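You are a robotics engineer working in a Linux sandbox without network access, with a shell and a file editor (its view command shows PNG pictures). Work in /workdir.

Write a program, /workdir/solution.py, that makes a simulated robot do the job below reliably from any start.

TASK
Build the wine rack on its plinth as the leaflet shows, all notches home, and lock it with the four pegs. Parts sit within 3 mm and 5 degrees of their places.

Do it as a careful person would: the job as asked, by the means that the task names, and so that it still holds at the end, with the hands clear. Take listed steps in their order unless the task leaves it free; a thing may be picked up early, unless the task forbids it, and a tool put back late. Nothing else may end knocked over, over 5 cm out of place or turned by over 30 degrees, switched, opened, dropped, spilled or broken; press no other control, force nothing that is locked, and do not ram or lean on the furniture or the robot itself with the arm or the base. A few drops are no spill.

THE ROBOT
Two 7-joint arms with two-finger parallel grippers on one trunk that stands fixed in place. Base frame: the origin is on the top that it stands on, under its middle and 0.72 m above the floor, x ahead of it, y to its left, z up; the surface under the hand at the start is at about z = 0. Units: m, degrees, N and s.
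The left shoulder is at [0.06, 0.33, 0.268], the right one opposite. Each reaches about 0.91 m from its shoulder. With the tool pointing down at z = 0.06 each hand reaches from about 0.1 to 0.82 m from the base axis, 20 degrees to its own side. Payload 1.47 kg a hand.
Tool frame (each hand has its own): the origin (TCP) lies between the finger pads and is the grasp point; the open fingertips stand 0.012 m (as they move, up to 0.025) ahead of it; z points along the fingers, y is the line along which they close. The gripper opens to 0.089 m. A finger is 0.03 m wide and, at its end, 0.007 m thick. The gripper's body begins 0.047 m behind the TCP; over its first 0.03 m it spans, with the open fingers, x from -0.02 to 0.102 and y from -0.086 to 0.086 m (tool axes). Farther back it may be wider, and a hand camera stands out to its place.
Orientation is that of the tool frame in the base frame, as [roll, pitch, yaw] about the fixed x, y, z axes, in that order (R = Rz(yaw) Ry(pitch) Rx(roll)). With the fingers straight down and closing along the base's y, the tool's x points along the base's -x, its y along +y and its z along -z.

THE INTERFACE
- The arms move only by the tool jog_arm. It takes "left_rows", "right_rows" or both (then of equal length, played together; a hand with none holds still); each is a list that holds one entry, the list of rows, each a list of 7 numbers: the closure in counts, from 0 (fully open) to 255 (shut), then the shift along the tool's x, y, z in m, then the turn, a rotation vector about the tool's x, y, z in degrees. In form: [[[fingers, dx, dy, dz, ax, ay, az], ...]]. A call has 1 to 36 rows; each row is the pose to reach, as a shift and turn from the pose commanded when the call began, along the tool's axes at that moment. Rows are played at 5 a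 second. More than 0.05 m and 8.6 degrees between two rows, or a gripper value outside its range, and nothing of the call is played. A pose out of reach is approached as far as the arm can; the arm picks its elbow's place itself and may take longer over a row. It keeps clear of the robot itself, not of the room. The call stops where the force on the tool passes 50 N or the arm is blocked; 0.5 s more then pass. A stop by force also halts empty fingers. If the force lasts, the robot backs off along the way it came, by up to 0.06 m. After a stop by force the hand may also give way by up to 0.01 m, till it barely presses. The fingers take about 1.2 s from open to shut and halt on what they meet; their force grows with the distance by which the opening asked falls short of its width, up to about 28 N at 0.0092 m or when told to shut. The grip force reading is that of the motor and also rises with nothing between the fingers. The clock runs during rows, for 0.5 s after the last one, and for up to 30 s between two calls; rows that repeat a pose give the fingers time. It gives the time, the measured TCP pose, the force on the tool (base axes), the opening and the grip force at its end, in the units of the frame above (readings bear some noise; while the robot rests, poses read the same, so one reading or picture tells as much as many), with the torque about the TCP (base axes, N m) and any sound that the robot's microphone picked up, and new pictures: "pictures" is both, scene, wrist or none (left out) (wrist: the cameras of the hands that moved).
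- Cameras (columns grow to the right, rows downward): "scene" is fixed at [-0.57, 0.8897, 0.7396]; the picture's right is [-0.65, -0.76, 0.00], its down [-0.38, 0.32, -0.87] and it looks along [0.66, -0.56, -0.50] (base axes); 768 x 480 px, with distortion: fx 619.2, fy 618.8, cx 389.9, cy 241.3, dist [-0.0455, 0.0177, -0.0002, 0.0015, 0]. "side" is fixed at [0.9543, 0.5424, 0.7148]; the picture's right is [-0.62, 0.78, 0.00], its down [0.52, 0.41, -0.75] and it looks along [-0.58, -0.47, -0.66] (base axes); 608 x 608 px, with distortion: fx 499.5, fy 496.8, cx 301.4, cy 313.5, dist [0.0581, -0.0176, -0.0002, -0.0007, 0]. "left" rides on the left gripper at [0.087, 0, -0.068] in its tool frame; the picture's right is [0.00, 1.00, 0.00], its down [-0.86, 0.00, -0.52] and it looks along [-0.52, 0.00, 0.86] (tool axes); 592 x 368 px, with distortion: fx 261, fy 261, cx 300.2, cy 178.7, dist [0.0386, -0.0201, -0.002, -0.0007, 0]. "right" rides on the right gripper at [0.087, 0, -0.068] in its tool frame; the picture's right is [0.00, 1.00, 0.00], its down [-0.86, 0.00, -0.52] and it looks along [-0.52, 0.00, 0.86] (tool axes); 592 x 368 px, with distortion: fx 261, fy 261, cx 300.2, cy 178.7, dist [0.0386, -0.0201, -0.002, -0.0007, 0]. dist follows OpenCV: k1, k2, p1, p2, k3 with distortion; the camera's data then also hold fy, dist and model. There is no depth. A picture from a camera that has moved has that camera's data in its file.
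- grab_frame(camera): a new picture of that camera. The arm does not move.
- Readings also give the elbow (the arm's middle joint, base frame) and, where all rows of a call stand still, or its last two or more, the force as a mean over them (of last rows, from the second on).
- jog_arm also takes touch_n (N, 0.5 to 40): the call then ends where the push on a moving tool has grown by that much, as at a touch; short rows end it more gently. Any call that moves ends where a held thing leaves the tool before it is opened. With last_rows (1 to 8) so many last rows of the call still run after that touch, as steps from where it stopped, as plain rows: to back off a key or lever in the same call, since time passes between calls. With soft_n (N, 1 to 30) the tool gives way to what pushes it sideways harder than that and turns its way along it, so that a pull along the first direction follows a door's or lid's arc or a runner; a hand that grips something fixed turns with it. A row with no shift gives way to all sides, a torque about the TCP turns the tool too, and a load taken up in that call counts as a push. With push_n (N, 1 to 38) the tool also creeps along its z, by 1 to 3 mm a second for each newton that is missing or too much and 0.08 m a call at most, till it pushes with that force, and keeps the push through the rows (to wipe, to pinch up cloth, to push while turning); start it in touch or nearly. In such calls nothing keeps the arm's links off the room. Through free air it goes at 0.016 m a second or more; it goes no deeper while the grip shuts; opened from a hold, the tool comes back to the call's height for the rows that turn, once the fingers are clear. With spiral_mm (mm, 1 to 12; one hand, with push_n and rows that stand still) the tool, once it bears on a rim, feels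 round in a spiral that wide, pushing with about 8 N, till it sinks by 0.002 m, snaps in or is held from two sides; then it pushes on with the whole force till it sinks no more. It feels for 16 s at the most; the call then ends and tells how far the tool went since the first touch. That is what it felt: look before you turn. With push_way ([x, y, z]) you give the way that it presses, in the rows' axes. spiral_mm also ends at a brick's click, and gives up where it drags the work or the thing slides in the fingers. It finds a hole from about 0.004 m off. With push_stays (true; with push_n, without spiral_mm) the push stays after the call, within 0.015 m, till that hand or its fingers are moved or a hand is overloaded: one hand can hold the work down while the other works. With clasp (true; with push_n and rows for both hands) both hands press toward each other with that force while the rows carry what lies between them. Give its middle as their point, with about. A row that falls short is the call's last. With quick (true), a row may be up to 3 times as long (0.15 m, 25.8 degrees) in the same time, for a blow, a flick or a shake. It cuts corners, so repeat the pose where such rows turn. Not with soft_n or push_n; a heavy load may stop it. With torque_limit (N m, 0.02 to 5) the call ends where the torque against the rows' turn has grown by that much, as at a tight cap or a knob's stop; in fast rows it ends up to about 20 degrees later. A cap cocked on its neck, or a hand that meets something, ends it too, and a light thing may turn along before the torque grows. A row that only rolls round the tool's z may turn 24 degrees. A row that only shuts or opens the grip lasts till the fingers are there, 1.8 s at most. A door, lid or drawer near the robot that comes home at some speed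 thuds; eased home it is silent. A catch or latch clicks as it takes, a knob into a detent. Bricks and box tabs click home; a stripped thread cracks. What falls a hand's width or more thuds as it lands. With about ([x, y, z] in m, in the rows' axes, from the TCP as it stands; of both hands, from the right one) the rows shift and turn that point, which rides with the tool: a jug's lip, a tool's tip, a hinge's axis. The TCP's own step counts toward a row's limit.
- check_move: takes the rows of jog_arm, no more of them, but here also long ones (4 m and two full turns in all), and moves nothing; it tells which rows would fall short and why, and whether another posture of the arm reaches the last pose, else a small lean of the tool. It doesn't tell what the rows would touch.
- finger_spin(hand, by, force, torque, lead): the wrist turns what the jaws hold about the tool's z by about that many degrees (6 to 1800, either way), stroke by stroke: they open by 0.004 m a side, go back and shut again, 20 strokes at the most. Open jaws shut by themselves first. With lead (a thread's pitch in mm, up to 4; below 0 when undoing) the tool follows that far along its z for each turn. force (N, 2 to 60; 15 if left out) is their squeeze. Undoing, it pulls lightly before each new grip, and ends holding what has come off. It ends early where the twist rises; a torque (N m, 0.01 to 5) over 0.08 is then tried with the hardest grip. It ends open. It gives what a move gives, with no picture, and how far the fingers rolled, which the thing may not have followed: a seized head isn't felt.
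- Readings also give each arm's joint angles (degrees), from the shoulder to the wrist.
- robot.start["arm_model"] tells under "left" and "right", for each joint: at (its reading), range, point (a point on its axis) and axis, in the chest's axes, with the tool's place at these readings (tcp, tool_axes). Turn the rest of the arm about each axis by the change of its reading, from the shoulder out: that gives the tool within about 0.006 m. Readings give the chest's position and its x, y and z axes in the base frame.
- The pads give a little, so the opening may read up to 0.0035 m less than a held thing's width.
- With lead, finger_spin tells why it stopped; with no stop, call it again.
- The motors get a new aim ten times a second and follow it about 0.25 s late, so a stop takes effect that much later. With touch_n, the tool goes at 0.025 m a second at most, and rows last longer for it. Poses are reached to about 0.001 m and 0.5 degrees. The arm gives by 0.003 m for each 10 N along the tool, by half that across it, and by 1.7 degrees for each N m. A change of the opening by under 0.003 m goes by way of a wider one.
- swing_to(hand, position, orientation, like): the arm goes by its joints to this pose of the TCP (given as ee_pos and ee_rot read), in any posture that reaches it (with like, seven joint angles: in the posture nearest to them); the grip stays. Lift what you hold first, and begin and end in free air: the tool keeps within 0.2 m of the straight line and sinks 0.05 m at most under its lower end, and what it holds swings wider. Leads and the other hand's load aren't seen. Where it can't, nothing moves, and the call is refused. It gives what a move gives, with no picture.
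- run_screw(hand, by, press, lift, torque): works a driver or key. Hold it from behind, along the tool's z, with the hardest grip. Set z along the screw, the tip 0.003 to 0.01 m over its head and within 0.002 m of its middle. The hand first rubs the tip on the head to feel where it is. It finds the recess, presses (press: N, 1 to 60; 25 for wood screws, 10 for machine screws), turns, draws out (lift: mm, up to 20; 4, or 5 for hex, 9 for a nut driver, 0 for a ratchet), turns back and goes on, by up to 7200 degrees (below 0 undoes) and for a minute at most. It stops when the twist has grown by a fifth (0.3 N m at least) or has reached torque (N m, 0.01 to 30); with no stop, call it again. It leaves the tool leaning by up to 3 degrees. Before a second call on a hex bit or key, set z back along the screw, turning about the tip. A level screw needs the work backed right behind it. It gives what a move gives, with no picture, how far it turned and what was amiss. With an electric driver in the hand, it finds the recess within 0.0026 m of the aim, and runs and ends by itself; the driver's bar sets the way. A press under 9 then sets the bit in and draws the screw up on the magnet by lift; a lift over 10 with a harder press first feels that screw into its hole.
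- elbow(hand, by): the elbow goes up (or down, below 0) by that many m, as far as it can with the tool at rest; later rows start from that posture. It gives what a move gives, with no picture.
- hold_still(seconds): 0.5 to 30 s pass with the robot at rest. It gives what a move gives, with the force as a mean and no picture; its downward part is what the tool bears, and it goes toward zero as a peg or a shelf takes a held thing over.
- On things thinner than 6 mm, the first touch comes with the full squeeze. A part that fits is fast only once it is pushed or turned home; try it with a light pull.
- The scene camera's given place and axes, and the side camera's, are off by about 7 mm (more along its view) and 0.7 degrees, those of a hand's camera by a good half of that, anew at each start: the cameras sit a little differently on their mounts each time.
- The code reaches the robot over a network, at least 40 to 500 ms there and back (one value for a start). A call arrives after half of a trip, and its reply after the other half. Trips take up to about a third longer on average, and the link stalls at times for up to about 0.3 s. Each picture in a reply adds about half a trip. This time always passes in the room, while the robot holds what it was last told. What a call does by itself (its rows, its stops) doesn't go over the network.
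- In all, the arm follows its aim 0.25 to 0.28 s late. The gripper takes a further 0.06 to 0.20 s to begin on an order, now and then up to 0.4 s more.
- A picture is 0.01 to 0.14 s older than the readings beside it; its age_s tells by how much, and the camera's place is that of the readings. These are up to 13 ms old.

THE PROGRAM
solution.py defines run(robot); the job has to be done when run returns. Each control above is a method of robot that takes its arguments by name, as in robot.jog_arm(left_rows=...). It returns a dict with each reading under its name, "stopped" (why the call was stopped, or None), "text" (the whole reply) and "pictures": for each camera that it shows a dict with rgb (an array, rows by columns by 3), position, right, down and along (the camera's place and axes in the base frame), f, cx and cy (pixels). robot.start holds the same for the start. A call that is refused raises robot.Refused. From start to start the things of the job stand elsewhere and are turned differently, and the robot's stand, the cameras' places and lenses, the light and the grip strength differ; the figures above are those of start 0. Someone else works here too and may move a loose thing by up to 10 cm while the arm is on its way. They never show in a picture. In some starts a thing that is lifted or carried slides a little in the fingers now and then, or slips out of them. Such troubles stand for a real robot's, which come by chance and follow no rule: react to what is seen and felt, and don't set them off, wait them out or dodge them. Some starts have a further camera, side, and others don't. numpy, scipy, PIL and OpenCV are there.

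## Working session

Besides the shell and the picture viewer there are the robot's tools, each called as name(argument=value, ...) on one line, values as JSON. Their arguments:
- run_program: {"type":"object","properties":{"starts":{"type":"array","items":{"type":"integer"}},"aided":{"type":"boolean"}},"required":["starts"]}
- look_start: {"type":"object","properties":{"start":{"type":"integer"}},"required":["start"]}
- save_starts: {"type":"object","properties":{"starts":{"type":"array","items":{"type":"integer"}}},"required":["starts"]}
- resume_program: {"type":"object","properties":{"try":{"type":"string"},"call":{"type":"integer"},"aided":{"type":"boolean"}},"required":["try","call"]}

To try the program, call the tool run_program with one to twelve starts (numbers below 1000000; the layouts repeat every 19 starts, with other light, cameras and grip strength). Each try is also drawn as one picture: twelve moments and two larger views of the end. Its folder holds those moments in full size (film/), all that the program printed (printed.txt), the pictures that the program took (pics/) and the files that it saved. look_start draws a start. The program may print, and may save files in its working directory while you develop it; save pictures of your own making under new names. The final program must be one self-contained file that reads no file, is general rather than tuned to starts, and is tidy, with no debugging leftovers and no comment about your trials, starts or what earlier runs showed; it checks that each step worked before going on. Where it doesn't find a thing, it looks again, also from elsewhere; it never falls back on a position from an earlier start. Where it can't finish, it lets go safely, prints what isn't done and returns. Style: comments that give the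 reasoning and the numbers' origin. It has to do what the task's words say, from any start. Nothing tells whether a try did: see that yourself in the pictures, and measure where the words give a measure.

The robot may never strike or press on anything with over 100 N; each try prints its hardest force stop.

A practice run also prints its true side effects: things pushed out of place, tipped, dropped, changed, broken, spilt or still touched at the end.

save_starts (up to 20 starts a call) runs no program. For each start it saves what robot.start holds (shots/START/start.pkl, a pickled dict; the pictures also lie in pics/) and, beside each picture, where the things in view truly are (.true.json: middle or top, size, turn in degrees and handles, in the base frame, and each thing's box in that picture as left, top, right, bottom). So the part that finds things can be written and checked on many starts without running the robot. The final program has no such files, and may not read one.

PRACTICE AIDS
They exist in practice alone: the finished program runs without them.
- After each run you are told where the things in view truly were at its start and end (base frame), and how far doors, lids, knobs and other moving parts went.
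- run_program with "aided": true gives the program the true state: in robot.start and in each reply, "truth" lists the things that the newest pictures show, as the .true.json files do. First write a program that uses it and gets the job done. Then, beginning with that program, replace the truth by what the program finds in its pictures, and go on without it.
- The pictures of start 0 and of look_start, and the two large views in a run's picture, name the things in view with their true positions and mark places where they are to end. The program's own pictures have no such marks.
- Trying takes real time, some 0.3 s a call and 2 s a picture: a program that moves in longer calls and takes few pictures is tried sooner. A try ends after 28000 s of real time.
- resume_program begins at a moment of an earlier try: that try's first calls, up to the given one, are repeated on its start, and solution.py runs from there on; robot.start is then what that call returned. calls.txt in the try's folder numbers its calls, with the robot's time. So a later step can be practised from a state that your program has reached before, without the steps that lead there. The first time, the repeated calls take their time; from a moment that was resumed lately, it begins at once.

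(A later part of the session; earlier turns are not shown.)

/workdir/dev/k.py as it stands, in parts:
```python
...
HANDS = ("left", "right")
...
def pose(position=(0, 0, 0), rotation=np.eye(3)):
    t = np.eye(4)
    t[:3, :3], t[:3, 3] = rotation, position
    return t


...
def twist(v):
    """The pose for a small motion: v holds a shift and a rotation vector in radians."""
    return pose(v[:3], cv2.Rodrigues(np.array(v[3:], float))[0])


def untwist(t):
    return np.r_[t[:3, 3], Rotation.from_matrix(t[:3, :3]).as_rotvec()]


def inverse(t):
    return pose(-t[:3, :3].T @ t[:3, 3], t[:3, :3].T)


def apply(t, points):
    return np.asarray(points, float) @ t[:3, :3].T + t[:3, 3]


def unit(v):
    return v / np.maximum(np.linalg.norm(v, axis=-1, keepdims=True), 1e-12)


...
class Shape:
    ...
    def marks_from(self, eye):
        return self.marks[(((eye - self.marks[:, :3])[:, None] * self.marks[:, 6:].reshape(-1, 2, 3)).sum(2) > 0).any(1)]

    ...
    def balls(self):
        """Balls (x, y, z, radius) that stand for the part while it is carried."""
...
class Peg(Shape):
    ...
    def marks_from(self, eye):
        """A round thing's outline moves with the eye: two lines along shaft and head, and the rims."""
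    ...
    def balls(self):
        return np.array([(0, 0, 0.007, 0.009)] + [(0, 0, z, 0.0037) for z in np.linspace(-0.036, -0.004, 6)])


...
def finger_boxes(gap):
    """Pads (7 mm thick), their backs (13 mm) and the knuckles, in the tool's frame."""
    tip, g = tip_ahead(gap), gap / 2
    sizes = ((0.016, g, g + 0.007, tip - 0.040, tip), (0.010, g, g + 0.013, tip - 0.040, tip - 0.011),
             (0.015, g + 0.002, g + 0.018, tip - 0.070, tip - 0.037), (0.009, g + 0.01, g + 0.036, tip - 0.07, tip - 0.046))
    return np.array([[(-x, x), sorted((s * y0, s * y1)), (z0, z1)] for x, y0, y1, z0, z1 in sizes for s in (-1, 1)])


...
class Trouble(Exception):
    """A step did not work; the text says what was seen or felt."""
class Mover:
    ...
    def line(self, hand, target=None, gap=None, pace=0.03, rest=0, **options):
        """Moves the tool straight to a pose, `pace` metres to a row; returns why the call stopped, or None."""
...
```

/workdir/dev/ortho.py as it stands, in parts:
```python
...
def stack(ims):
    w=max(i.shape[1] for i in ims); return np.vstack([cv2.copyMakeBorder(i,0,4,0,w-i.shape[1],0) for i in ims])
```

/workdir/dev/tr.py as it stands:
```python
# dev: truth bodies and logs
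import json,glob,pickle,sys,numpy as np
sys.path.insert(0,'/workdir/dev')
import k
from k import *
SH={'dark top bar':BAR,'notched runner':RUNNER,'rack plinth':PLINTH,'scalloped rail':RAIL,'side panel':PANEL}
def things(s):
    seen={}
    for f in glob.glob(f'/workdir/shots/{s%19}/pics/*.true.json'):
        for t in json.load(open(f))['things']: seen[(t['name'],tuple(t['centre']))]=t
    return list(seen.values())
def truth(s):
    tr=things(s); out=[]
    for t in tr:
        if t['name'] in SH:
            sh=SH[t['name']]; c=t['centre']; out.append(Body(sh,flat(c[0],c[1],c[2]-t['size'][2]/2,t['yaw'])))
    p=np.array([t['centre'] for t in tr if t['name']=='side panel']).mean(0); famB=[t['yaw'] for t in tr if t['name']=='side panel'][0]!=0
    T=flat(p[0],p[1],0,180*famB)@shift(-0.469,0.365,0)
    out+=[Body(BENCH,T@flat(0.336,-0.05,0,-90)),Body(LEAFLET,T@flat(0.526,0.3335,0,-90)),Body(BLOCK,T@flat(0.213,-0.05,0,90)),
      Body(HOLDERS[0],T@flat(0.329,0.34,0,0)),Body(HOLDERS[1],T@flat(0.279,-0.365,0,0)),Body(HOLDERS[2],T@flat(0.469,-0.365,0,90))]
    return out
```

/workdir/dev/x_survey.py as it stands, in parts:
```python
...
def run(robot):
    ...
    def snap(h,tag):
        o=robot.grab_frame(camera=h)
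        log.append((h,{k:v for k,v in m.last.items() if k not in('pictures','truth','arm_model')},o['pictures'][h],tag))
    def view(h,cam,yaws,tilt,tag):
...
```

```bash
cd /workdir && cat > /tmp/a.py <<'E'
import sys; sys.path.insert(0,'/workdir/dev')
from tr import *
import cv2
def cast(p,B,step=3):
    v,u=np.mgrid[0:215:step,0:592:step]
    K=np.array([[p['f'],0,p['cx']],[0,p['fy'],p['cy']],[0,0,1]])
    n=cv2.undistortPoints(np.c_[u.ravel(),v.ravel()].astype(float)[:,None],K,np.array(p['dist']))[:,0]
    R=np.array([p['right'],p['down'],p['along']]).T; d=np.c_[n,np.ones(len(n))]@R.T; o=np.array(p['position'])
    best=np.full(len(d),9.); lab=np.full(len(d),-1)
    for i,b in enumerate(B):
        oi=apply(inverse(b.pose),o); di=d@b.pose[:3,:3]
        for j,box in enumerate(b.shape.boxes):
            t=(box.T[:,None]-oi)/di; lo=t.min(0); t0=lo.max(1); t1=t.max(0).min(1)
            hit=(t0<t1)&(t0>0)&(t0<best); best[hit]=t0[hit]
            top=(lo.argmax(1)==2)[hit]
            nm={'plinth':0,'rail':1,'runner':2,'side panel':2,'top bar':3,'leaflet':5}.get(b.shape.name,4)
            if b.shape.name=='bench': nm=6 if j==0 else 7
            lab[hit]=nm*2+top
    return lab.reshape(u.shape),u,v
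D={}
for s in range(10):
    log=pickle.load(open(f'runs/006_start{s}/log.pkl','rb')); B=truth(s)
    for h in HANDS:
        L=[];C=[];I=[]
        for i,l in enumerate(log):
            if l[0]!=h: continue
            lab,u,v=cast(l[2],B); im=cv2.GaussianBlur(l[2]['rgb'].astype(np.float32),(0,0),0.8)
            f=lab.astype(np.float32); ok=(cv2.erode(f,np.ones((3,3)))==cv2.dilate(f,np.ones((3,3))))
            L.append(lab[ok]);C.append(im[v[ok],u[ok]]);I.append(np.full(ok.sum(),i))
        D[s,h]=(np.concatenate(L),np.vstack(C),np.concatenate(I))
pickle.dump(D,open('/tmp/col.pkl','wb'))
E
time python /tmp/a.py; cat > /tmp/b.py <<'E'
import pickle,numpy as np,cv2
D=pickle.load(open('/tmp/col.pkl','rb'))
names={0:'plS',1:'plT',2:'railS',3:'railT',4:'redS',5:'redT',6:'barS',7:'barT',8:'greyS',9:'greyT',13:'table',15:'green'}
def f(C): 
    l=np.log(C+6); return np.c_[l[:,0]-l[:,1],l[:,1]-l[:,2],l[:,1]]
for (s,h),(L,C,I) in D.items():
    F=f(C); t=np.median(F[L==13],0)
    print(s,h[0],'T',np.median(C[L==13],0).round(),t.round(2),' '.join(f"{names[k]}:{','.join('%.2f'%x for x in np.median(F[L==k],0)-t)}" for k in (1,3,2,5,4,7,9) if (L==k).sum()>3))
cols={0:(0,120,200),1:(0,160,255),2:(0,150,150),3:(0,255,255),4:(0,0,160),5:(80,80,255),6:(160,0,160),7:(255,0,255),8:(200,120,0),9:(255,255,0),13:(200,200,200),15:(0,200,0),14:(0,120,0),-1:(80,80,80)}
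ims=[np.zeros((700,600,3),np.uint8) for _ in range(3)]
rng=np.random.default_rng(0)
P=[]
for (s,h),(L,C,I) in D.items():
    F=f(C); F-=np.median(F[L==13],0)
    for k in cols:
        X=F[L==k]; X=X[rng.permutation(len(X))[:500 if k in(13,-1) else 200]]
        P+=[(x,cols[k]) for x in X]
for i in rng.permutation(len(P)):
    x,c=P[i]
    for im,(a,b) in zip(ims,((x[0]*400+250,450-x[1]*400),(x[0]*400+250,200-x[2]*180),(x[1]*400+250,200-x[2]*180))):
        cv2.circle(im,(int(a),int(b)),1,c,-1)
for im,o in zip(ims,(450,200,200)):
    for g in np.arange(-.6,1,.2): cv2.line(im,(int(250+g*400),0),(int(250+g*400),10),(255,255,255)); cv2.putText(im,'%.1f'%g,(int(240+g*400),22),0,.4,(255,255,255))
    for g in np.arange(-3,1.2,.2):
        y=int(o-g*(400 if o==450 else 180)); cv2.putText(im,'%.1f'%g,(0,y+4),0,.4,(255,255,255))
cv2.imwrite('v/a.png',np.hstack(ims))
E
rm -f v/a.png; python /tmp/b.py
```

```text
0 l T [129. 101.  76.] [0.23 0.26 4.67] plT:0.09,0.28,0.40 railT:-0.02,0.23,0.55 railS:0.10,0.28,-0.45 redT:0.58,0.36,-0.92 redS:0.57,0.33,-1.21 greyT:-0.19,-0.22,-0.50
0 r T [143. 115.  89.] [0.21 0.24 4.79] plT:0.08,0.26,0.17 railT:-0.02,0.23,0.36 railS:0.15,0.36,-0.52 redT:0.36,0.11,-0.14 redS:0.57,0.26,-1.29 barT:0.16,0.02,-0.68 greyT:-0.21,-0.24,-0.51
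1 l T [151. 120.  85.] [0.21 0.33 4.84] plT:0.07,0.25,0.18 railT:-0.04,0.22,0.46 railS:0.14,0.34,-0.23 redT:0.42,0.15,-0.33 redS:0.59,0.34,-1.33 barT:0.10,-0.05,-0.68 greyT:-0.21,-0.24,-0.52
1 r T [136. 109.  75.] [0.21 0.35 4.75] plT:0.06,0.27,0.18 railT:-0.02,0.22,0.30 railS:0.11,0.29,-0.39 redS:0.57,0.37,-1.11 barT:0.18,0.04,-0.96 greyT:-0.20,-0.23,-0.65
2 l T [157. 124.  95.] [0.23 0.26 4.87] plT:0.06,0.27,0.09 railT:-0.03,0.21,0.43 railS:0.13,0.32,-0.48 redT:0.45,0.18,-0.47 redS:0.60,0.37,-1.31 greyT:-0.17,-0.21,-0.77
2 r T [162. 128.  99.] [0.23 0.24 4.9 ] plT:0.05,0.26,0.23 railT:-0.04,0.20,0.39 railS:0.17,0.35,-0.60 redT:0.35,0.11,-0.09 redS:0.59,0.29,-1.35 barT:0.19,0.04,-0.85 greyT:-0.20,-0.24,-0.72
3 l T [138. 113.  92.] [0.19 0.2  4.78] plT:0.10,0.25,0.22 railT:0.04,0.27,0.27 railS:0.12,0.29,-0.61 redT:0.51,0.22,-0.68 redS:0.53,0.25,-1.24 barT:0.14,0.00,-0.74 greyT:-0.20,-0.23,-0.59
3 r T [130. 108.  87.] [0.18 0.2  4.73] plT:0.10,0.27,0.20 railT:0.06,0.26,0.16 redT:0.37,0.10,-0.14 redS:0.67,0.21,-1.92 barT:0.11,-0.05,-0.61 greyT:-0.21,-0.23,-0.53
4 l T [131. 101.  73.] [0.24 0.3  4.68] plT:0.06,0.26,0.27 railT:-0.05,0.23,0.48 railS:0.16,0.41,-0.43 redT:0.45,0.20,-0.30 redS:0.58,0.32,-1.15 greyT:-0.18,-0.22,-0.72
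4 r T [158. 122.  88.] [0.25 0.31 4.85] plT:0.05,0.26,0.22 railT:-0.02,0.24,0.33 railS:0.13,0.30,-0.46 redT:0.33,0.10,-0.18 redS:0.58,0.29,-1.32 barT:0.16,0.01,-0.78 greyT:-0.20,-0.24,-0.57
5 l T [173. 142. 107.] [0.19 0.27 4.99] plT:0.08,0.26,0.16 railT:-0.03,0.22,0.38 railS:0.16,0.39,-0.64 redT:0.40,0.14,-0.19 redS:0.55,0.26,-1.21 barT:0.16,0.02,-0.66 greyT:-0.19,-0.22,-0.82
5 r T [143. 120.  89.] [0.16 0.28 4.84] plT:0.08,0.27,0.15 redT:0.36,0.10,-0.12 redS:0.67,0.20,-1.94 barT:0.13,-0.05,-0.65 greyT:-0.19,-0.24,-0.61
6 l T [116.  85.  59.] [0.3  0.33 4.51] plT:0.10,0.25,0.23 railT:0.01,0.25,0.23 railS:0.15,0.39,-0.31 redT:0.43,0.15,-0.55 redS:0.60,0.33,-1.30 barT:0.19,0.02,-0.94 greyT:-0.21,-0.24,-0.53
6 r T [126.  94.  68.] [0.27 0.3  4.61] plT:0.10,0.27,0.19 railT:-0.01,0.22,0.33 railS:0.14,0.40,-0.18 redT:0.45,0.20,-0.74 redS:0.60,0.36,-1.32 barT:0.20,0.06,-0.99 greyT:-0.17,-0.20,-0.92
7 l T [146. 115.  79.] [0.22 0.35 4.8 ] plT:0.08,0.26,0.17 railT:-0.04,0.24,0.45 railS:0.15,0.38,-0.41 redT:0.44,0.17,-0.36 redS:0.58,0.33,-1.38 barT:0.14,0.02,-0.78 greyT:-0.21,-0.23,-0.74
7 r T [162. 123.  86.] [0.27 0.35 4.86] plT:0.07,0.28,0.23 railT:-0.04,0.24,0.39 railS:0.15,0.39,-0.48 redT:0.46,0.21,-0.68 redS:0.56,0.33,-1.16 greyT:-0.17,-0.20,-0.88
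8 l T [156. 125.  85.] [0.21 0.36 4.87] plT:0.04,0.25,0.17 railT:-0.09,0.10,0.29 railS:0.16,0.36,-0.28 redT:0.39,0.16,-0.87 redS:0.59,0.35,-1.17 barT:0.13,-0.00,-0.81 greyT:-0.18,-0.24,-0.50
8 r T [170. 138.  97.] [0.2  0.33 4.97] plT:0.04,0.26,0.16 railT:-0.06,0.17,0.32 railS:0.16,0.34,-0.36 redT:0.43,0.20,-0.51 redS:0.59,0.35,-1.17 barT:0.20,0.02,-0.94 greyT:-0.16,-0.23,-0.67
9 l T [157. 119.  82.] [0.26 0.35 4.83] plT:0.06,0.25,0.20 railT:-0.03,0.22,0.37 railS:0.13,0.32,-0.40 redT:0.41,0.14,-0.47 redS:0.59,0.33,-1.36 barT:0.13,-0.04,-0.88 greyT:-0.21,-0.23,-0.53
9 r T [135. 105.  75.] [0.24 0.32 4.71] plT:0.06,0.27,0.22 railT:-0.04,0.23,0.40 railS:0.13,0.36,-0.38 redT:0.40,0.13,-0.54 redS:0.58,0.35,-1.16 barT:0.14,-0.02,-1.00 greyT:-0.21,-0.23,-0.56
real	2m30.412s
user	2m30.352s
sys	0m0.176s
```

View /workdir/v/a.png

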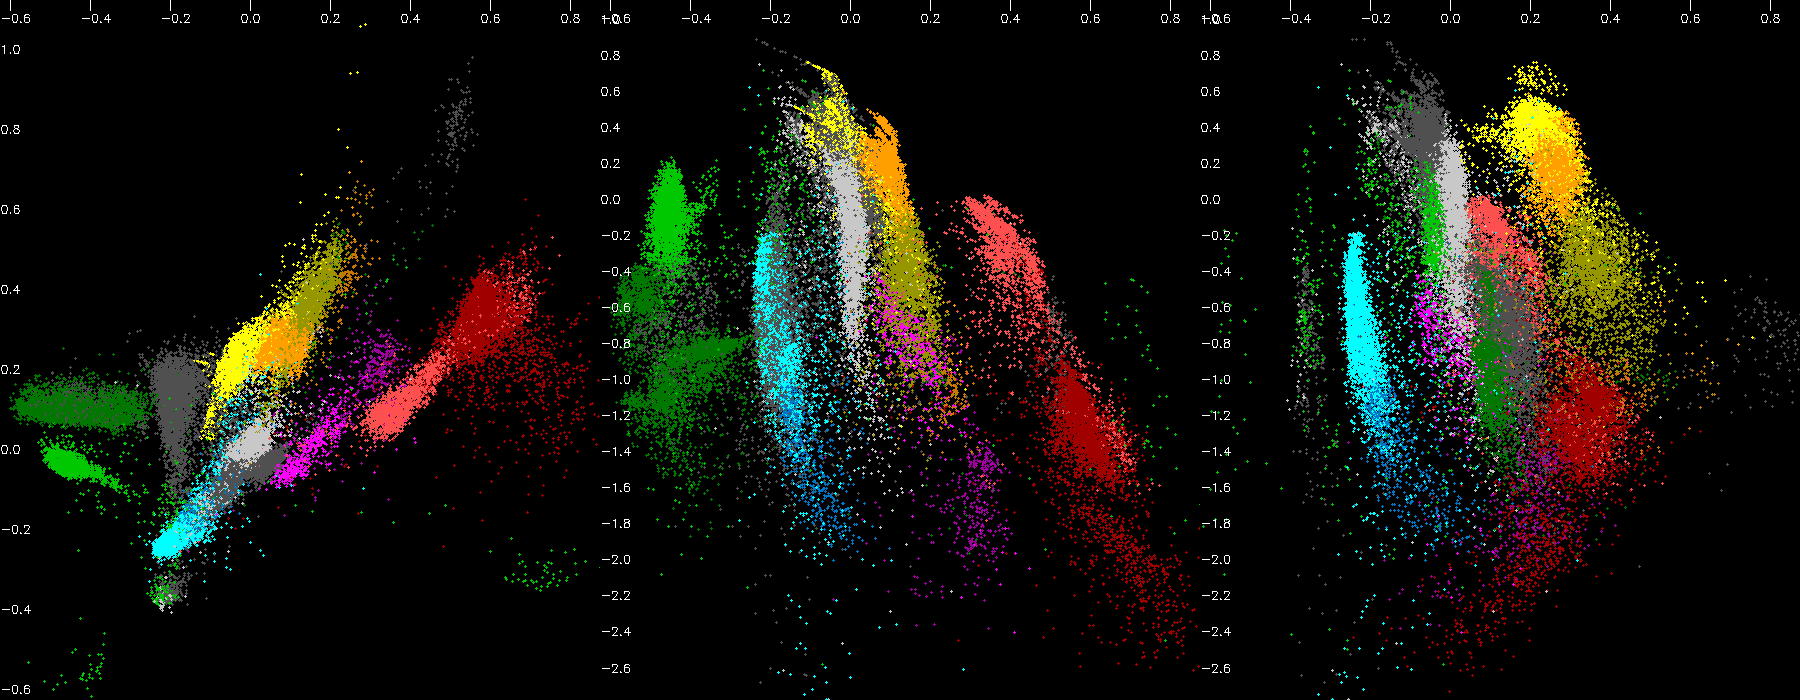

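```bash
cd /workdir && cat > /tmp/a.py <<'E'
import pickle,cv2,numpy as np
ims=[]
for s in list(range(19))+[1000]:
    st=pickle.load(open(f'shots/{s}/start.pkl','rb')); p=st['pictures']['scene']
    print(s,np.round(p['position'],2),np.round(p['along'],2),round(p['f']),p['rgb'].shape,'side' in st['pictures'] and np.round(st['pictures']['side']['position'],2))
    i=cv2.resize(p['rgb'][...,::-1],(460,288),interpolation=cv2.INTER_AREA); cv2.putText(i,str(s),(4,14),0,.5,(0,255,255)); ims.append(i)
cv2.imwrite('v/a.png',np.vstack([np.hstack(ims[i:i+4]) for i in range(0,20,4)]))
E
rm -f v/a.png; python /tmp/a.py
```

```text
0 [-0.57  0.89  0.74] [ 0.66 -0.56 -0.5 ] 619 (480, 768, 3) [0.95 0.54 0.71]
1 [1.04 0.07 1.14] [-0.33  0.   -0.95] 477 (480, 768, 3) [ 1.1  -0.66  0.7 ]
2 [ 0.21 -0.4   1.18] [ 0.09  0.21 -0.97] 429 (480, 768, 3) [0.19 0.83 0.47]
3 [0.72 1.42 0.73] [-0.36 -0.79 -0.5 ] 619 (480, 768, 3) [-0.06  0.91  0.92]
4 [-0.02 -0.03  1.17] [ 0.27  0.01 -0.96] 619 (480, 768, 3) [ 1.15 -0.21  0.82]
5 [-0.01  0.16  1.22] [ 0.28  0.04 -0.96] 619 (480, 768, 3) [ 1.45 -0.16  0.98]
6 [ 1.64 -0.68  0.7 ] [-0.73  0.53 -0.43] 619 (480, 768, 3) [ 0.96 -0.52  0.91]
7 [ 0.84 -0.87  0.44] [-0.33  0.87 -0.37] 578 (480, 768, 3) [1.03 0.72 0.92]
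8 [0.87 0.19 1.26] [-0.21 -0.03 -0.98] 619 (480, 768, 3) [ 1.17 -0.87  1.07]
9 [ 1.01 -0.85  0.5 ] [-0.38  0.84 -0.39] 554 (480, 768, 3) [1.15 0.59 0.94]
10 [0.5  0.86 0.42] [-0.24 -0.9  -0.36] 567 (480, 768, 3) [ 0.04 -0.16  1.09]
11 [ 0.77 -0.08  1.24] [-0.18  0.07 -0.98] 480 (480, 768, 3) [ 1.35 -0.82  1.57]
12 [ 1.06 -0.7   0.59] [-0.53  0.67 -0.52] 553 (480, 768, 3) [ 0.96 -0.58  1.31]
13 [0.57 1.16 0.51] [-0.4  -0.79 -0.47] 527 (480, 768, 3) [-0.73  2.04  1.29]
14 [ 0.93 -0.74  0.57] [-0.42  0.72 -0.55] 541 (480, 768, 3) [ 1.06 -0.59  1.21]
15 [ 0.57 -0.29  1.17] [-0.17  0.18 -0.97] 410 (480, 768, 3) [0.11 0.55 0.93]
16 [ 1.69 -0.89  0.47] [-0.74  0.63 -0.25] 619 (480, 768, 3) [ 0.98 -0.69  0.87]
17 [0.92 0.66 0.5 ] [-0.56 -0.72 -0.41] 619 (480, 768, 3) [0.14 0.8  0.5 ]
18 [ 1.62 -1.14  0.68] [-0.7   0.58 -0.41] 619 (480, 768, 3) [ 1.13 -0.94  1.3 ]
1000 [ 1.24 -0.65  0.38] [-0.71  0.66 -0.27] 612 (480, 768, 3) [ 1.3  -0.67  1.06]
```

View /workdir/v/a.png

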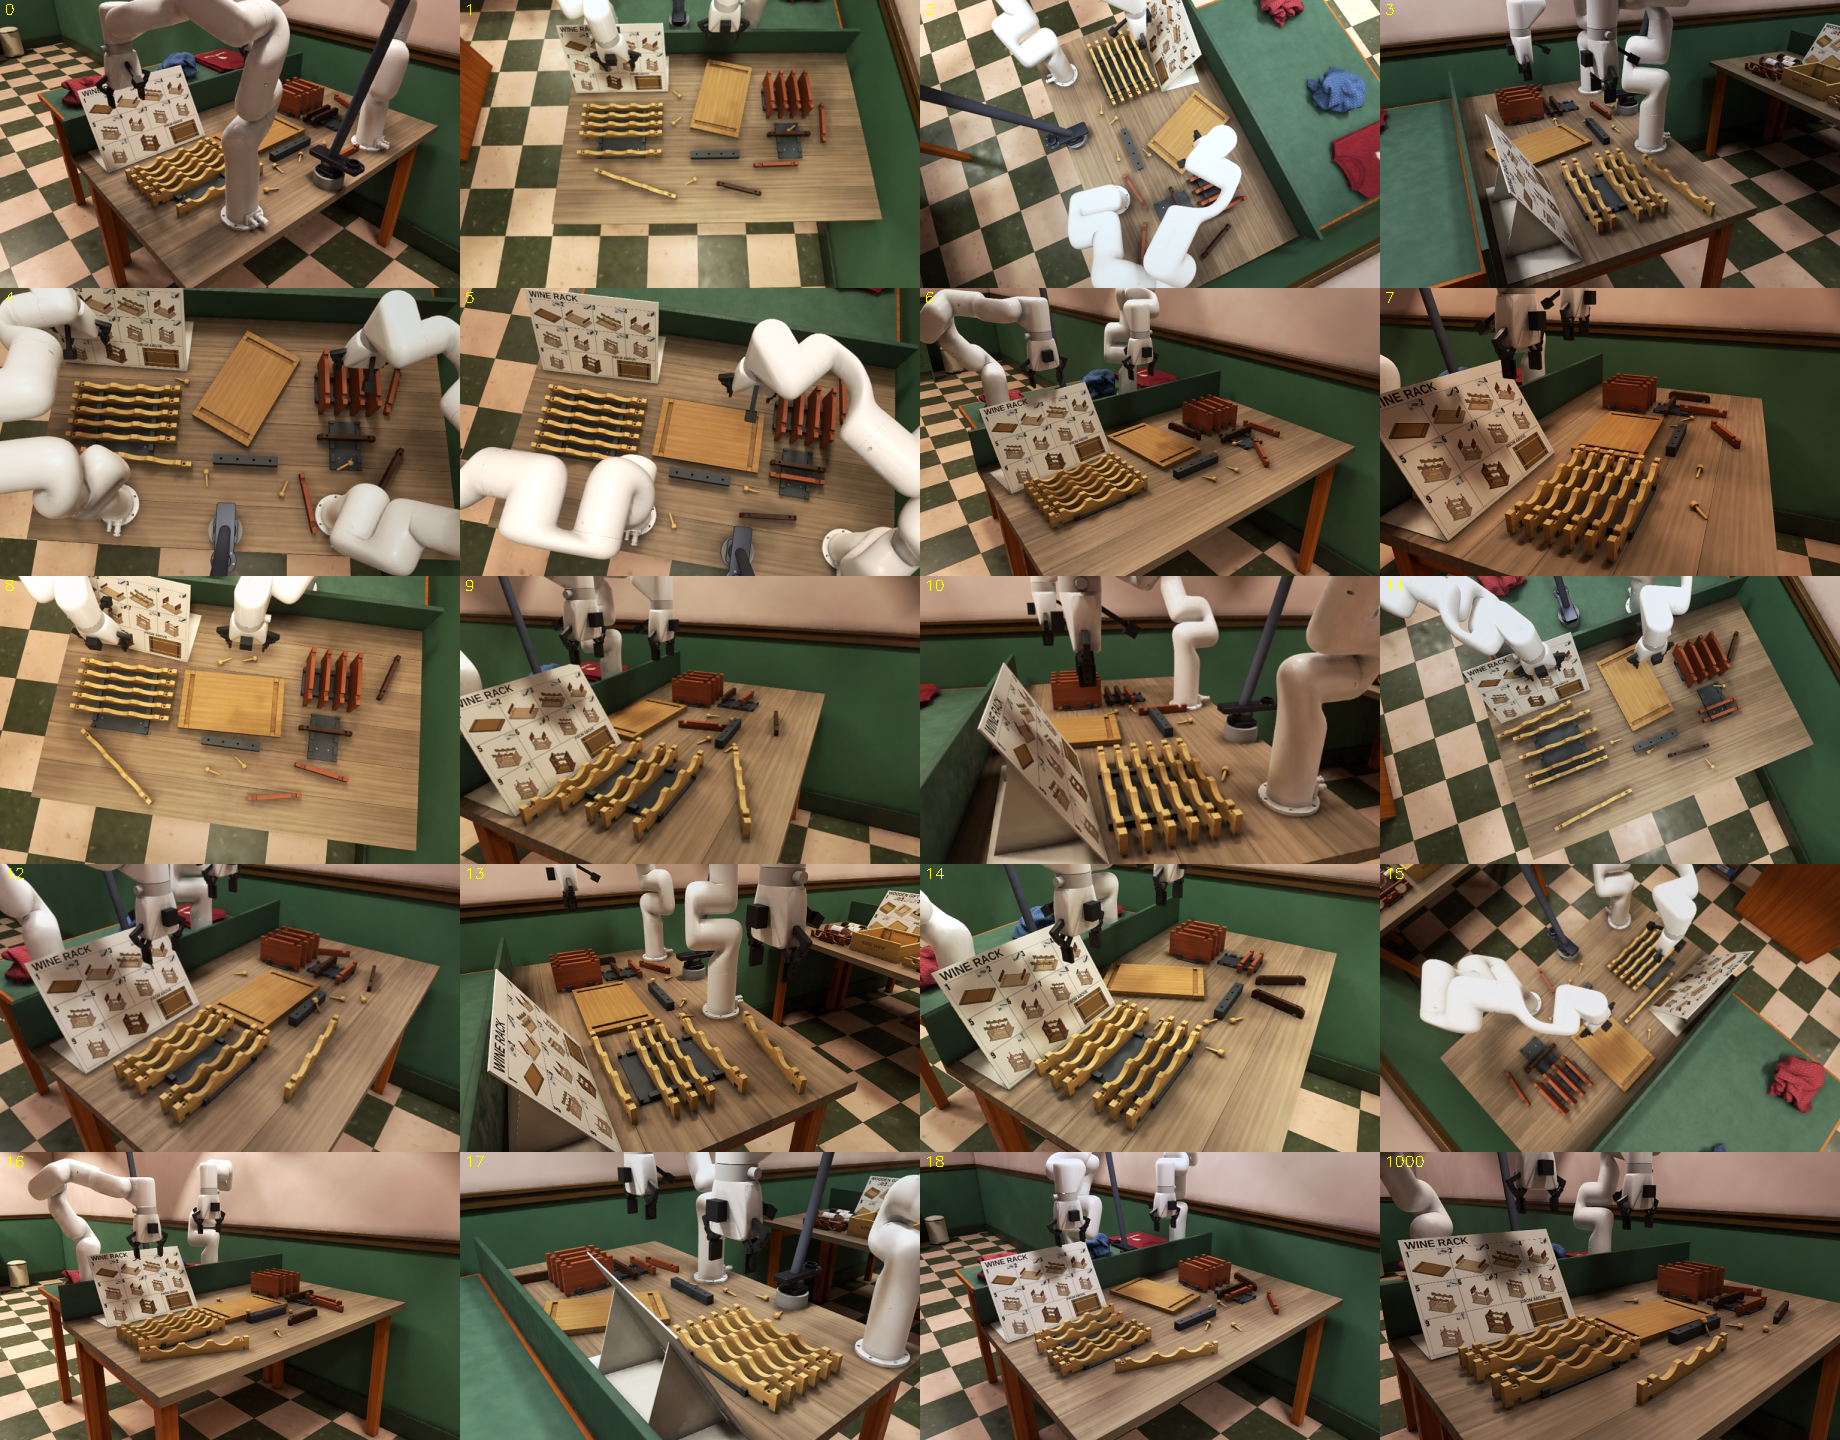

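```bash
cd /workdir && cat > src/50_sight.py <<'E'


# ---------------------------------------------------------------- pictures

# Each material as a chain of (log R/G, log G/B, log G), from lit to shaded, less the same three for the table top.
# Taken against the table, they hold for any colour cast and exposure.
COLOURS = {
    "table": [(-0.04, -0.01, 0.4), (0, 0, 0), (0.01, 0.01, -0.45), (0.02, 0.05, -0.9), (0.03, 0.08, -1.4)],
    "yellow": [(-0.09, 0.14, 0.65), (-0.03, 0.22, 0.42), (0.07, 0.26, 0.2), (0.12, 0.30, -0.2), (0.15, 0.37, -0.5),
               (0.20, 0.45, -0.9), (0.26, 0.50, -1.4)],
    "red": [(0.30, 0.06, 0.05), (0.42, 0.16, -0.35), (0.52, 0.26, -0.9), (0.58, 0.34, -1.3), (0.67, 0.25, -1.9),
            (0.72, 0.12, -2.4)],
    "brown": [(0.09, -0.05, -0.55), (0.17, 0.02, -0.85), (0.25, 0.12, -1.2), (0.32, 0.22, -1.6), (0.30, 0.12, -2.3)],
    "grey": [(-0.22, -0.24, -0.3), (-0.20, -0.22, -0.8), (-0.15, -0.17, -1.3), (-0.06, -0.08, -2.0)],
    "white": [(-0.20, -0.22, 0.75), (-0.14, -0.14, 0.45), (-0.12, -0.10, 0.0)],
    "green": [(-0.46, -0.04, 0.1), (-0.50, 0.10, -0.6), (-0.45, 0.10, -1.3), (-0.19, 0.15, -0.9), (-0.19, 0.15, -0.4)],
}
TONE_LOW, TONE_STEP, TONE_COUNT = np.array([-0.7, -0.45, -2.8]), np.array([0.025, 0.025, 0.15]), (64, 48, 26)


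def colour_tables():
    """For each material, how likely each cell of the tone space is to show it."""
    spread = np.array([0.035, 0.04, 0.22])
    cells = (np.indices(TONE_COUNT).reshape(3, -1).T * TONE_STEP + TONE_LOW) / spread
    far = []
    for chain in COLOURS.values():
        chain, least = np.array(chain) / spread, np.inf
        for a, b in zip(chain, chain[1:]):
            along = np.clip((cells - a) @ (b - a) / ((b - a) @ (b - a)), 0, 1)
            least = np.minimum(least, np.linalg.norm(cells - a - along[:, None] * (b - a), axis=1))
        far.append(least)
    likely = np.exp(-1.5 * np.array(far))
    return dict(zip(COLOURS, (likely / (likely.sum(0) + math.exp(-9))).astype(np.float32)))


COLOUR_TABLES = colour_tables()


def tones(rgb):
    r, g, b = np.moveaxis(np.log(rgb.astype(np.float32) + 6), -1, 0)  # 6 counts tame the grain in the dark
    return np.stack([r - g, g - b, g], -1)


def sample(image, pixels):
    """The image's values at pixel positions of any array shape."""
    flat_pixels = pixels.reshape(-1, 2).astype(np.float32)
    padded = np.zeros((-(-len(flat_pixels) // 512) * 512 or 512, 2), np.float32)
    padded[:len(flat_pixels)] = flat_pixels
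    values = cv2.remap(image, padded.reshape(-1, 512, 2), None, cv2.INTER_LINEAR)
    return values.reshape(len(padded), -1)[:len(flat_pixels)].reshape(pixels.shape[:-1] + image.shape[2:])


def box_corners(boxes):
    return np.stack([boxes[:, (0, 1, 2), pick] for pick in itertools.product((0, 1), repeat=3)], 1)


class Camera:
    """What is learnt about a hand's camera: its given place on the hand, how far it is off that, the table's tone."""

    def __init__(self):
        self.given, self.error, self.known, self.table = [], np.eye(4), False, None

    @property
    def mount(self):
        """The tool's reading is noisier than the camera's, so their relation is averaged over all pictures."""
        first = self.given[0]
        return first @ twist(np.mean([untwist(inverse(first) @ t) for t in self.given], 0))

    def learn_table(self, views):
        """The table's tone is the commonest one near that of pale wood under warm light."""
        found = np.vstack([tones(view.smooth[:230:4, ::4] / 256).reshape(-1, 3) for view in views])
        found = found[found[:, 2] > 3.9]
        centre = np.array([0.23, 0.29])
        for window in (0.14, 0.11, 0.08, 0.06, 0.05, 0.04, 0.04):
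            near = np.linalg.norm(found[:, :2] - centre, axis=1) < window
            if near.sum() > 50:
                centre = np.median(found[near, :2], axis=0)
                self.table = np.median(found[near], axis=0)
        if self.table is None:
            raise Trouble("no table top in the pictures")


class View:
    """A picture from a hand's camera, with a mask for the robot's own parts in it."""

    def __init__(self, picture, camera, tool, gap, balls):
        self.camera = camera
        self.given = pose(picture["position"], np.array([picture[k] for k in ("right", "down", "along")]).T)
        camera.given.append(inverse(tool) @ self.given)
        self.tool = self.given @ inverse(camera.mount)
        self.focal = np.array([picture["f"], picture.get("fy", picture["f"])])
        self.centre, self.dist = np.array([picture["cx"], picture["cy"]]), picture.get("dist", [0] * 5)
        self.smooth = cv2.GaussianBlur(picture["rgb"].astype(np.uint16) * 256, (0, 0), 0.7)
        self._cells = None
        self.clear = np.zeros(self.smooth.shape[:2], np.uint8)
        self.clear[2:-2, 2:-2] = 1
        self.blot_boxes(self.clear, self.tool, finger_boxes(gap), 0.0015 if camera.known else 0.006)
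        pixels, depth = self.project(balls[:, :3])
        for pixel, along, ball in zip(pixels, depth, balls):
            if along > ball[3] and pixel[0] > -1e4:  # toward the picture's edge a ball is drawn out to an ellipse
                stretch = np.linalg.norm(ball[:3] - self.eye) / along
                radius = (ball[3] + 0.004) * self.focal[0] / along * stretch ** 0.7
                cv2.circle(self.clear, tuple(int(v) for v in pixel), int(radius), 0, -1)

    @property
    def pose(self):
        return self.given @ self.camera.error

    @property
    def eye(self):
        return self.pose[:3, 3]

    def project(self, points, where=None):
        """Pixels and depths of points (in the frame of `where`, if given); behind the camera, far off the picture."""
        local = apply(inverse(self.pose) if where is None else inverse(self.pose) @ where, points)
        depth = local[..., 2]
        x, y = local[..., 0] / np.maximum(depth, 1e-3), local[..., 1] / np.maximum(depth, 1e-3)
        k1, k2, p1, p2, k3 = self.dist
        r2 = np.minimum(x * x + y * y, 2.2)  # the lens model holds no farther than the picture's corners
        bend = 1 + r2 * (k1 + r2 * (k2 + r2 * k3))
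        pixels = np.stack([x * bend + 2 * p1 * x * y + p2 * (r2 + 2 * x * x),
                           y * bend + p1 * (r2 + 2 * y * y) + 2 * p2 * x * y], -1) * self.focal + self.centre
        pixels[depth < 0.01] = -1e5
        return pixels, depth

    def blot_boxes(self, mask, where, boxes, margin):
        """Clears the mask where boxes show."""
        pixels, depth = self.project(box_corners(boxes + (-margin, margin)), where)
        for corners, front in zip(pixels, depth > 0.01):
            if front.sum() > 2:
                cv2.fillConvexPoly(mask, cv2.convexHull(np.clip(corners[front], -5000, 5000).round().astype(np.int32)), 0)

    def mask_without(self, bodies, margin):
        mask = self.clear.copy()
        for body in bodies:
            self.blot_boxes(mask, body.pose, body.shape.boxes, margin)
        return mask

    def colour(self, name):
        """How likely each pixel is to show a material."""
        if self._cells is None:
            cells = np.round((tones(self.smooth / 256) - self.camera.table - TONE_LOW) / TONE_STEP).astype(np.int32)
            self._cells = np.ravel_multi_index(np.moveaxis(cells, -1, 0), TONE_COUNT, mode="clip").astype(np.int32)
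        return COLOUR_TABLES[name][self._cells]

    def lit(self, name):
        """The same, weighted toward the bright top faces, which alone lie at one height in all pictures."""
        top = {"yellow": 0.35, "red": -0.3, "brown": -0.7}.get(name)
        if top is None:
            return self.colour(name)
        green = self.smooth[..., 1].astype(np.float32) / 256 + 6
        return self.colour(name) * np.minimum(green / math.exp(self.camera.table[2] + top), 1.1)


# ---------------------------------------------------------------- fitting shapes to the edges in pictures

def crosses(eye, points, boxes):
    """For each point, whether the line from the eye to it goes through one of the boxes."""
    d = points - eye
    t = (boxes[:, None] - eye[:, None]) / np.where(abs(d) < 1e-9, 1e-9, d)[..., None]
    enter, leave = t.min(-1).max(-1), t.max(-1).min(-1)
    return ((enter < leave) & (enter < 1) & (leave > 0)).any(0)


def in_sight(view, body, points, bodies):
    """Which points on a body the view shows: inside its mask and behind nothing."""
    seen = sample(view.clear, view.project(points, body.pose)[0]) > 0
    for blocker in [body] + [b for b in bodies if b is not body]:
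        if not seen.any():
            break
        back = inverse(blocker.pose)
        eye, ends = apply(back, view.eye), apply(back @ body.pose, points[seen])
        ends = ends + 0.002 * unit(eye - ends)
        margin = np.array([1, -1]) * (0.0004 if blocker is body else 0)
        near = crosses(eye, ends, np.c_[blocker.shape.low, blocker.shape.high][None])
        if near.any():
            seen[np.flatnonzero(seen)[near]] = ~crosses(eye, ends[near], blocker.shape.boxes + margin)
    return seen


class Outline:
    """The edges of one body that one view should show, and what the picture shows across them."""

    def __init__(self, view, body, bodies):
        self.view, self.body = view, body
        eye = apply(inverse(body.pose), view.eye)
        marks = body.shape.marks_from(eye)
        facing = (unit(eye - marks[:, :3])[:, None] * marks[:, 6:].reshape(-1, 2, 3)).sum(2)
        keep = ~((facing > 0) & (facing < 0.12)).any(1)  # the two edges of a face seen that flat blur into one
        keep[keep] = in_sight(view, body, marks[keep, :3], bodies)
        self.marks, facing = marks[keep], facing[keep]
        self.crease = (facing > 0).all(1)
        normals = self.marks[:, 6:].reshape(-1, 2, 3)
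        rise = normals @ body.pose[2, :3]
        # The face that counts is the one in sight, or of two the upper one, which is the brighter.
        first = np.where(self.crease, rise[:, 0] >= rise[:, 1], facing[:, 0] > 0)[:, None]
        face, rest = np.where(first, normals[:, 0], normals[:, 1]), np.where(first, normals[:, 1], normals[:, 0])
        self.off_face = unit(rest - face * (rest * face).sum(1, keepdims=True))
        self.shaded = self.crease & (abs(rise[:, 0] - rise[:, 1]) > 0.6)
        self.colour = view.colour(body.shape.colour) if len(self.marks) else None

    def measure(self, reach):
        """Looks `reach` pixels to both sides of each mark and keeps the three best edges there."""
        view, where, points = self.view, self.body.pose, self.marks[:, :3]
        pixels, ahead, outside = view.project(np.array([points, points + 1e-4 * self.marks[:, 3:6],
                                                        points + 1e-4 * self.off_face]), where)[0]
        normal = unit((ahead - pixels)[:, ::-1] * (1, -1))
        normal *= np.where(((outside - pixels) * normal).sum(1) < 0, -1, 1)[:, None]
        steps = np.arange(-2 * reach - 4, 2 * reach + 5) / 2
        across = pixels[:, None] + steps[:, None] * normal[:, None]
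        rgb = sample(view.smooth, across).astype(np.float32)
        slope = (rgb[:, 4:-2] - rgb[:, 2:-4]) / (rgb.mean((1, 2))[:, None, None] + 20 * 256)
        strength = np.sqrt(slope.mean(2) ** 2 + 4 * slope.var(2))  # changes of hue count double: shadows make none
        left, middle, right = strength[:, :-2], strength[:, 1:-1], strength[:, 2:]
        offsets = steps[4:-4] + 0.25 * np.clip((right - left) / np.maximum(2 * middle - left - right, 1e-6), -1, 1)
        own, clear = sample(self.colour, across), sample(view.clear, across) > 0
        inner, outer = own[:, :-8], own[:, 8:]
        fitting = np.where(self.crease[:, None], np.minimum(inner, outer), inner * (1 - 0.5 * outer))
        weights = (middle >= left) & (middle > right) & clear[:, :-8] & clear[:, 8:]
        weights = weights * middle ** 2 / (middle ** 2 + 0.06 ** 2) * (0.15 + 0.85 * fitting)
        weights *= np.where(self.shaded[:, None] & (slope.mean(2)[:, 1:-1] > 0), 0.2, 1)
        best = np.argsort(-weights, axis=1)[:, :3]
        self.offsets, self.weights = np.take_along_axis(offsets, best, 1), np.take_along_axis(weights, best, 1)
        # How each mark moves along its normal with a twist of the body, and with one of the camera.
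        relation = inverse(view.pose) @ where
        local = apply(relation, points)
        pull = np.c_[normal, -(normal * local[:, :2]).sum(1) / local[:, 2]] * view.focal[0] / local[:, 2:]
        on_body = pull @ relation[:3, :3]
        self.rows = np.c_[on_body, np.cross(points, on_body), -pull, -np.cross(local, pull)]

    def wanted(self, motion, blur):
        """How far each mark should move after a motion of body and camera, and how sure that is."""
        share = self.weights * np.exp(-0.5 * ((self.offsets - (self.rows @ motion)[:, None]) / blur) ** 2)
        total = share.sum(1)
        return (share * self.offsets).sum(1) / (total + 1e-9), total / (total + 0.15)


def play(along, across, up, roll, pitch, yaw):
    """How far a pose may be off, in mm and degrees about its own axes, as weights for a fit."""
    return 1 / np.r_[np.array([along, across, up]) / 1000, np.radians([roll, pitch, yaw])] ** 2


def fit(priors, views, bodies, reach=6, cameras=False):
    """Moves bodies, and with `cameras` the cameras' mounts too, till their edges lie on those in the views.

    `priors` gives each body a pose that it is drawn to and the weights of that pull. Marks take all edges within
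    reach into account at first and then ever fewer. Returns for each body the share of its marks that found an
    edge, and their number."""
    free = list(priors) + list({view.camera: None for view in views})
    pulls = list(priors.values()) + [(np.eye(4), play(4, 4, 4, 0.4, 0.4, 0.4))] * (len(free) - len(priors))
    size = 6 * len(free) if cameras else 6 * len(priors)
    outlines = []
    for stage, near in enumerate((reach, max(3, reach // 2), 3)):
        if stage < 2:
            outlines = [o for o in (Outline(v, b, bodies) for b in priors for v in views) if len(o.marks) > 3]
        slots = [np.r_[np.arange(6) + 6 * free.index(o.body), np.arange(6) + 6 * free.index(o.view.camera)] for o in outlines]
        for outline in outlines:
            outline.measure(near)
        now = [thing.pose if thing in priors else thing.error for thing in free]
        off = np.concatenate([untwist(inverse(t) @ home) for t, (home, _) in zip(now, pulls)])
        weights = np.concatenate([w for _, w in pulls])
        motion = np.zeros(6 * len(free))
        for blur in np.geomspace(0.6 * near if stage < 2 else 1.0, 0.8 if stage < 2 else 0.6, 7 if stage < 2 else 3):
            normal, target = np.diag(weights), weights * off
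            for outline, slot in zip(outlines, slots):
                wanted, sure = outline.wanted(motion[slot], blur)
                weighted = outline.rows.T * sure / (1 + blur ** 2)
                normal[np.ix_(slot, slot)] += weighted @ outline.rows
                target[slot] += weighted @ wanted
            motion[:size] = np.linalg.solve(normal[:size, :size], target[:size])
        for thing, step in zip(free, motion.reshape(-1, 6)):
            if thing in priors:
                thing.pose = thing.pose @ twist(step)
            else:
                thing.error = thing.error @ twist(step)
    found = {body: [] for body in priors}
    for outline, slot in zip(outlines, slots):
        found[outline.body].extend(outline.wanted(motion[slot], 0.7)[1])
    return {body: (float(np.mean(sure)) if sure else 0.0, len(sure)) for body, sure in found.items()}
E
python - <<'E'
import pickle,numpy as np,sys
sys.path.insert(0,'/workdir/dev')
from k import *
for s in (0,1,2,3,7,12,19,38,1000):
    st=pickle.load(open(f'/workdir/shots/{s}/start.pkl','rb'))
    for h in HANDS:
        p=st['pictures'][h]; T=pose(st[h+'_ee_pos'],Rotation.from_euler('xyz',st[h+'_ee_rot'],degrees=True).as_matrix())
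        C=pose(p['position'],np.array([p[k] for k in('right','down','along')]).T); M=inverse(T)@C
        print(s,h,(M[:3,3]*1000).round(1),M[:3,2].round(4),p['f'],p['fy'],p['cx'],p['cy'],p['dist'],p['rgb'].shape,abs(C[:3,:3].T@C[:3,:3]-np.eye(3)).max().round(6))
print(p.keys())
E
```

```text
0 left [ 87.   -0.2 -67.5] [-5.167e-01  3.000e-04  8.562e-01] 261.0 261.0 300.2 178.7 [ 0.0386 -0.0201 -0.002  -0.0007  0.    ] (368, 592, 3) 5.8e-05
0 right [ 87.    0.1 -67.9] [-5.166e-01  6.000e-04  8.562e-01] 261.0 261.0 300.2 178.7 [ 0.0386 -0.0201 -0.002  -0.0007  0.    ] (368, 592, 3) 5.8e-05
1 left [ 86.6   0.  -67.6] [-0.5161  0.001   0.8566] 261.0 261.0 300.2 178.7 [ 0.0386 -0.0201 -0.002  -0.0007  0.    ] (368, 592, 3) 0.000124
1 right [ 86.5   0.7 -68.1] [-0.5162  0.0009  0.8564] 261.0 261.0 300.2 178.7 [ 0.0386 -0.0201 -0.002  -0.0007  0.    ] (368, 592, 3) 0.000116
2 left [ 86.7  -0.4 -67.3] [-5.171e-01  7.000e-04  8.559e-01] 261.0 261.0 300.2 178.7 [ 0.0386 -0.0201 -0.002  -0.0007  0.    ] (368, 592, 3) 6.5e-05
2 right [ 86.7  -0.5 -68.1] [-0.5171  0.0013  0.8559] 261.0 261.0 300.2 178.7 [ 0.0386 -0.0201 -0.002  -0.0007  0.    ] (368, 592, 3) 0.000104
3 left [ 86.5   0.5 -67.3] [-5.167e-01 -1.000e-04  8.561e-01] 261.0 261.0 300.2 178.7 [ 0.0386 -0.0201 -0.002  -0.0007  0.    ] (368, 592, 3) 0.000114
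3 right [ 86.5   0.6 -68. ] [-0.5166 -0.      0.8562] 261.0 261.0 300.2 178.7 [ 0.0386 -0.0201 -0.002  -0.0007  0.    ] (368, 592, 3) 4.9e-05
7 left [ 86.4  -0.1 -67.5] [-5.157e-01 -2.000e-04  8.567e-01] 261.0 261.0 300.2 178.7 [ 0.0386 -0.0201 -0.002  -0.0007  0.    ] (368, 592, 3) 0.000119
7 right [ 86.2   0.  -68.1] [-0.515   0.      0.8572] 261.0 261.0 300.2 178.7 [ 0.0386 -0.0201 -0.002  -0.0007  0.    ] (368, 592, 3) 0.000113
12 left [ 86.4   0.3 -67.5] [-0.5171 -0.0021  0.856 ] 261.0 261.0 300.2 178.7 [ 0.0386 -0.0201 -0.002  -0.0007  0.    ] (368, 592, 3) 0.000133
12 right [ 86.6  -0.3 -67.9] [-0.5174 -0.0022  0.8558] 261.0 261.0 300.2 178.7 [ 0.0386 -0.0201 -0.002  -0.0007  0.    ] (368, 592, 3) 0.000101
19 left [ 86.1   0.  -67.6] [-0.5163  0.      0.8564] 261.0 261.0 300.2 178.7 [ 0.0386 -0.0201 -0.002  -0.0007  0.    ] (368, 592, 3) 8.2e-05
19 right [ 86.2   0.1 -68. ] [-5.172e-01 -2.000e-04  8.558e-01] 261.0 261.0 300.2 178.7 [ 0.0386 -0.0201 -0.002  -0.0007  0.    ] (368, 592, 3) 0.000109
38 left [ 86.2  -0.3 -67.8] [-5.172e-01 -2.000e-04  8.559e-01] 261.0 261.0 300.2 178.7 [ 0.0386 -0.0201 -0.002  -0.0007  0.    ] (368, 592, 3) 8.2e-05
38 right [ 86.4  -0.3 -67.7] [-0.5174  0.      0.8558] 261.0 261.0 300.2 178.7 [ 0.0386 -0.0201 -0.002  -0.0007  0.    ] (368, 592, 3) 9.7e-05
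1000 left [ 86.9   0.  -67.3] [-0.5179 -0.0015  0.8554] 261.0 261.0 300.2 178.7 [ 0.0386 -0.0201 -0.002  -0.0007  0.    ] (368, 592, 3) 7e-05
1000 right [ 87.3   0.2 -68.2] [-0.5178 -0.0017  0.8555] 261.0 261.0 300.2 178.7 [ 0.0386 -0.0201 -0.002  -0.0007  0.    ] (368, 592, 3) 5.2e-05
dict_keys(['position', 'right', 'down', 'along', 'f', 'cx', 'cy', 'fy', 'dist', 'model', 'age_s', 'rgb'])
```

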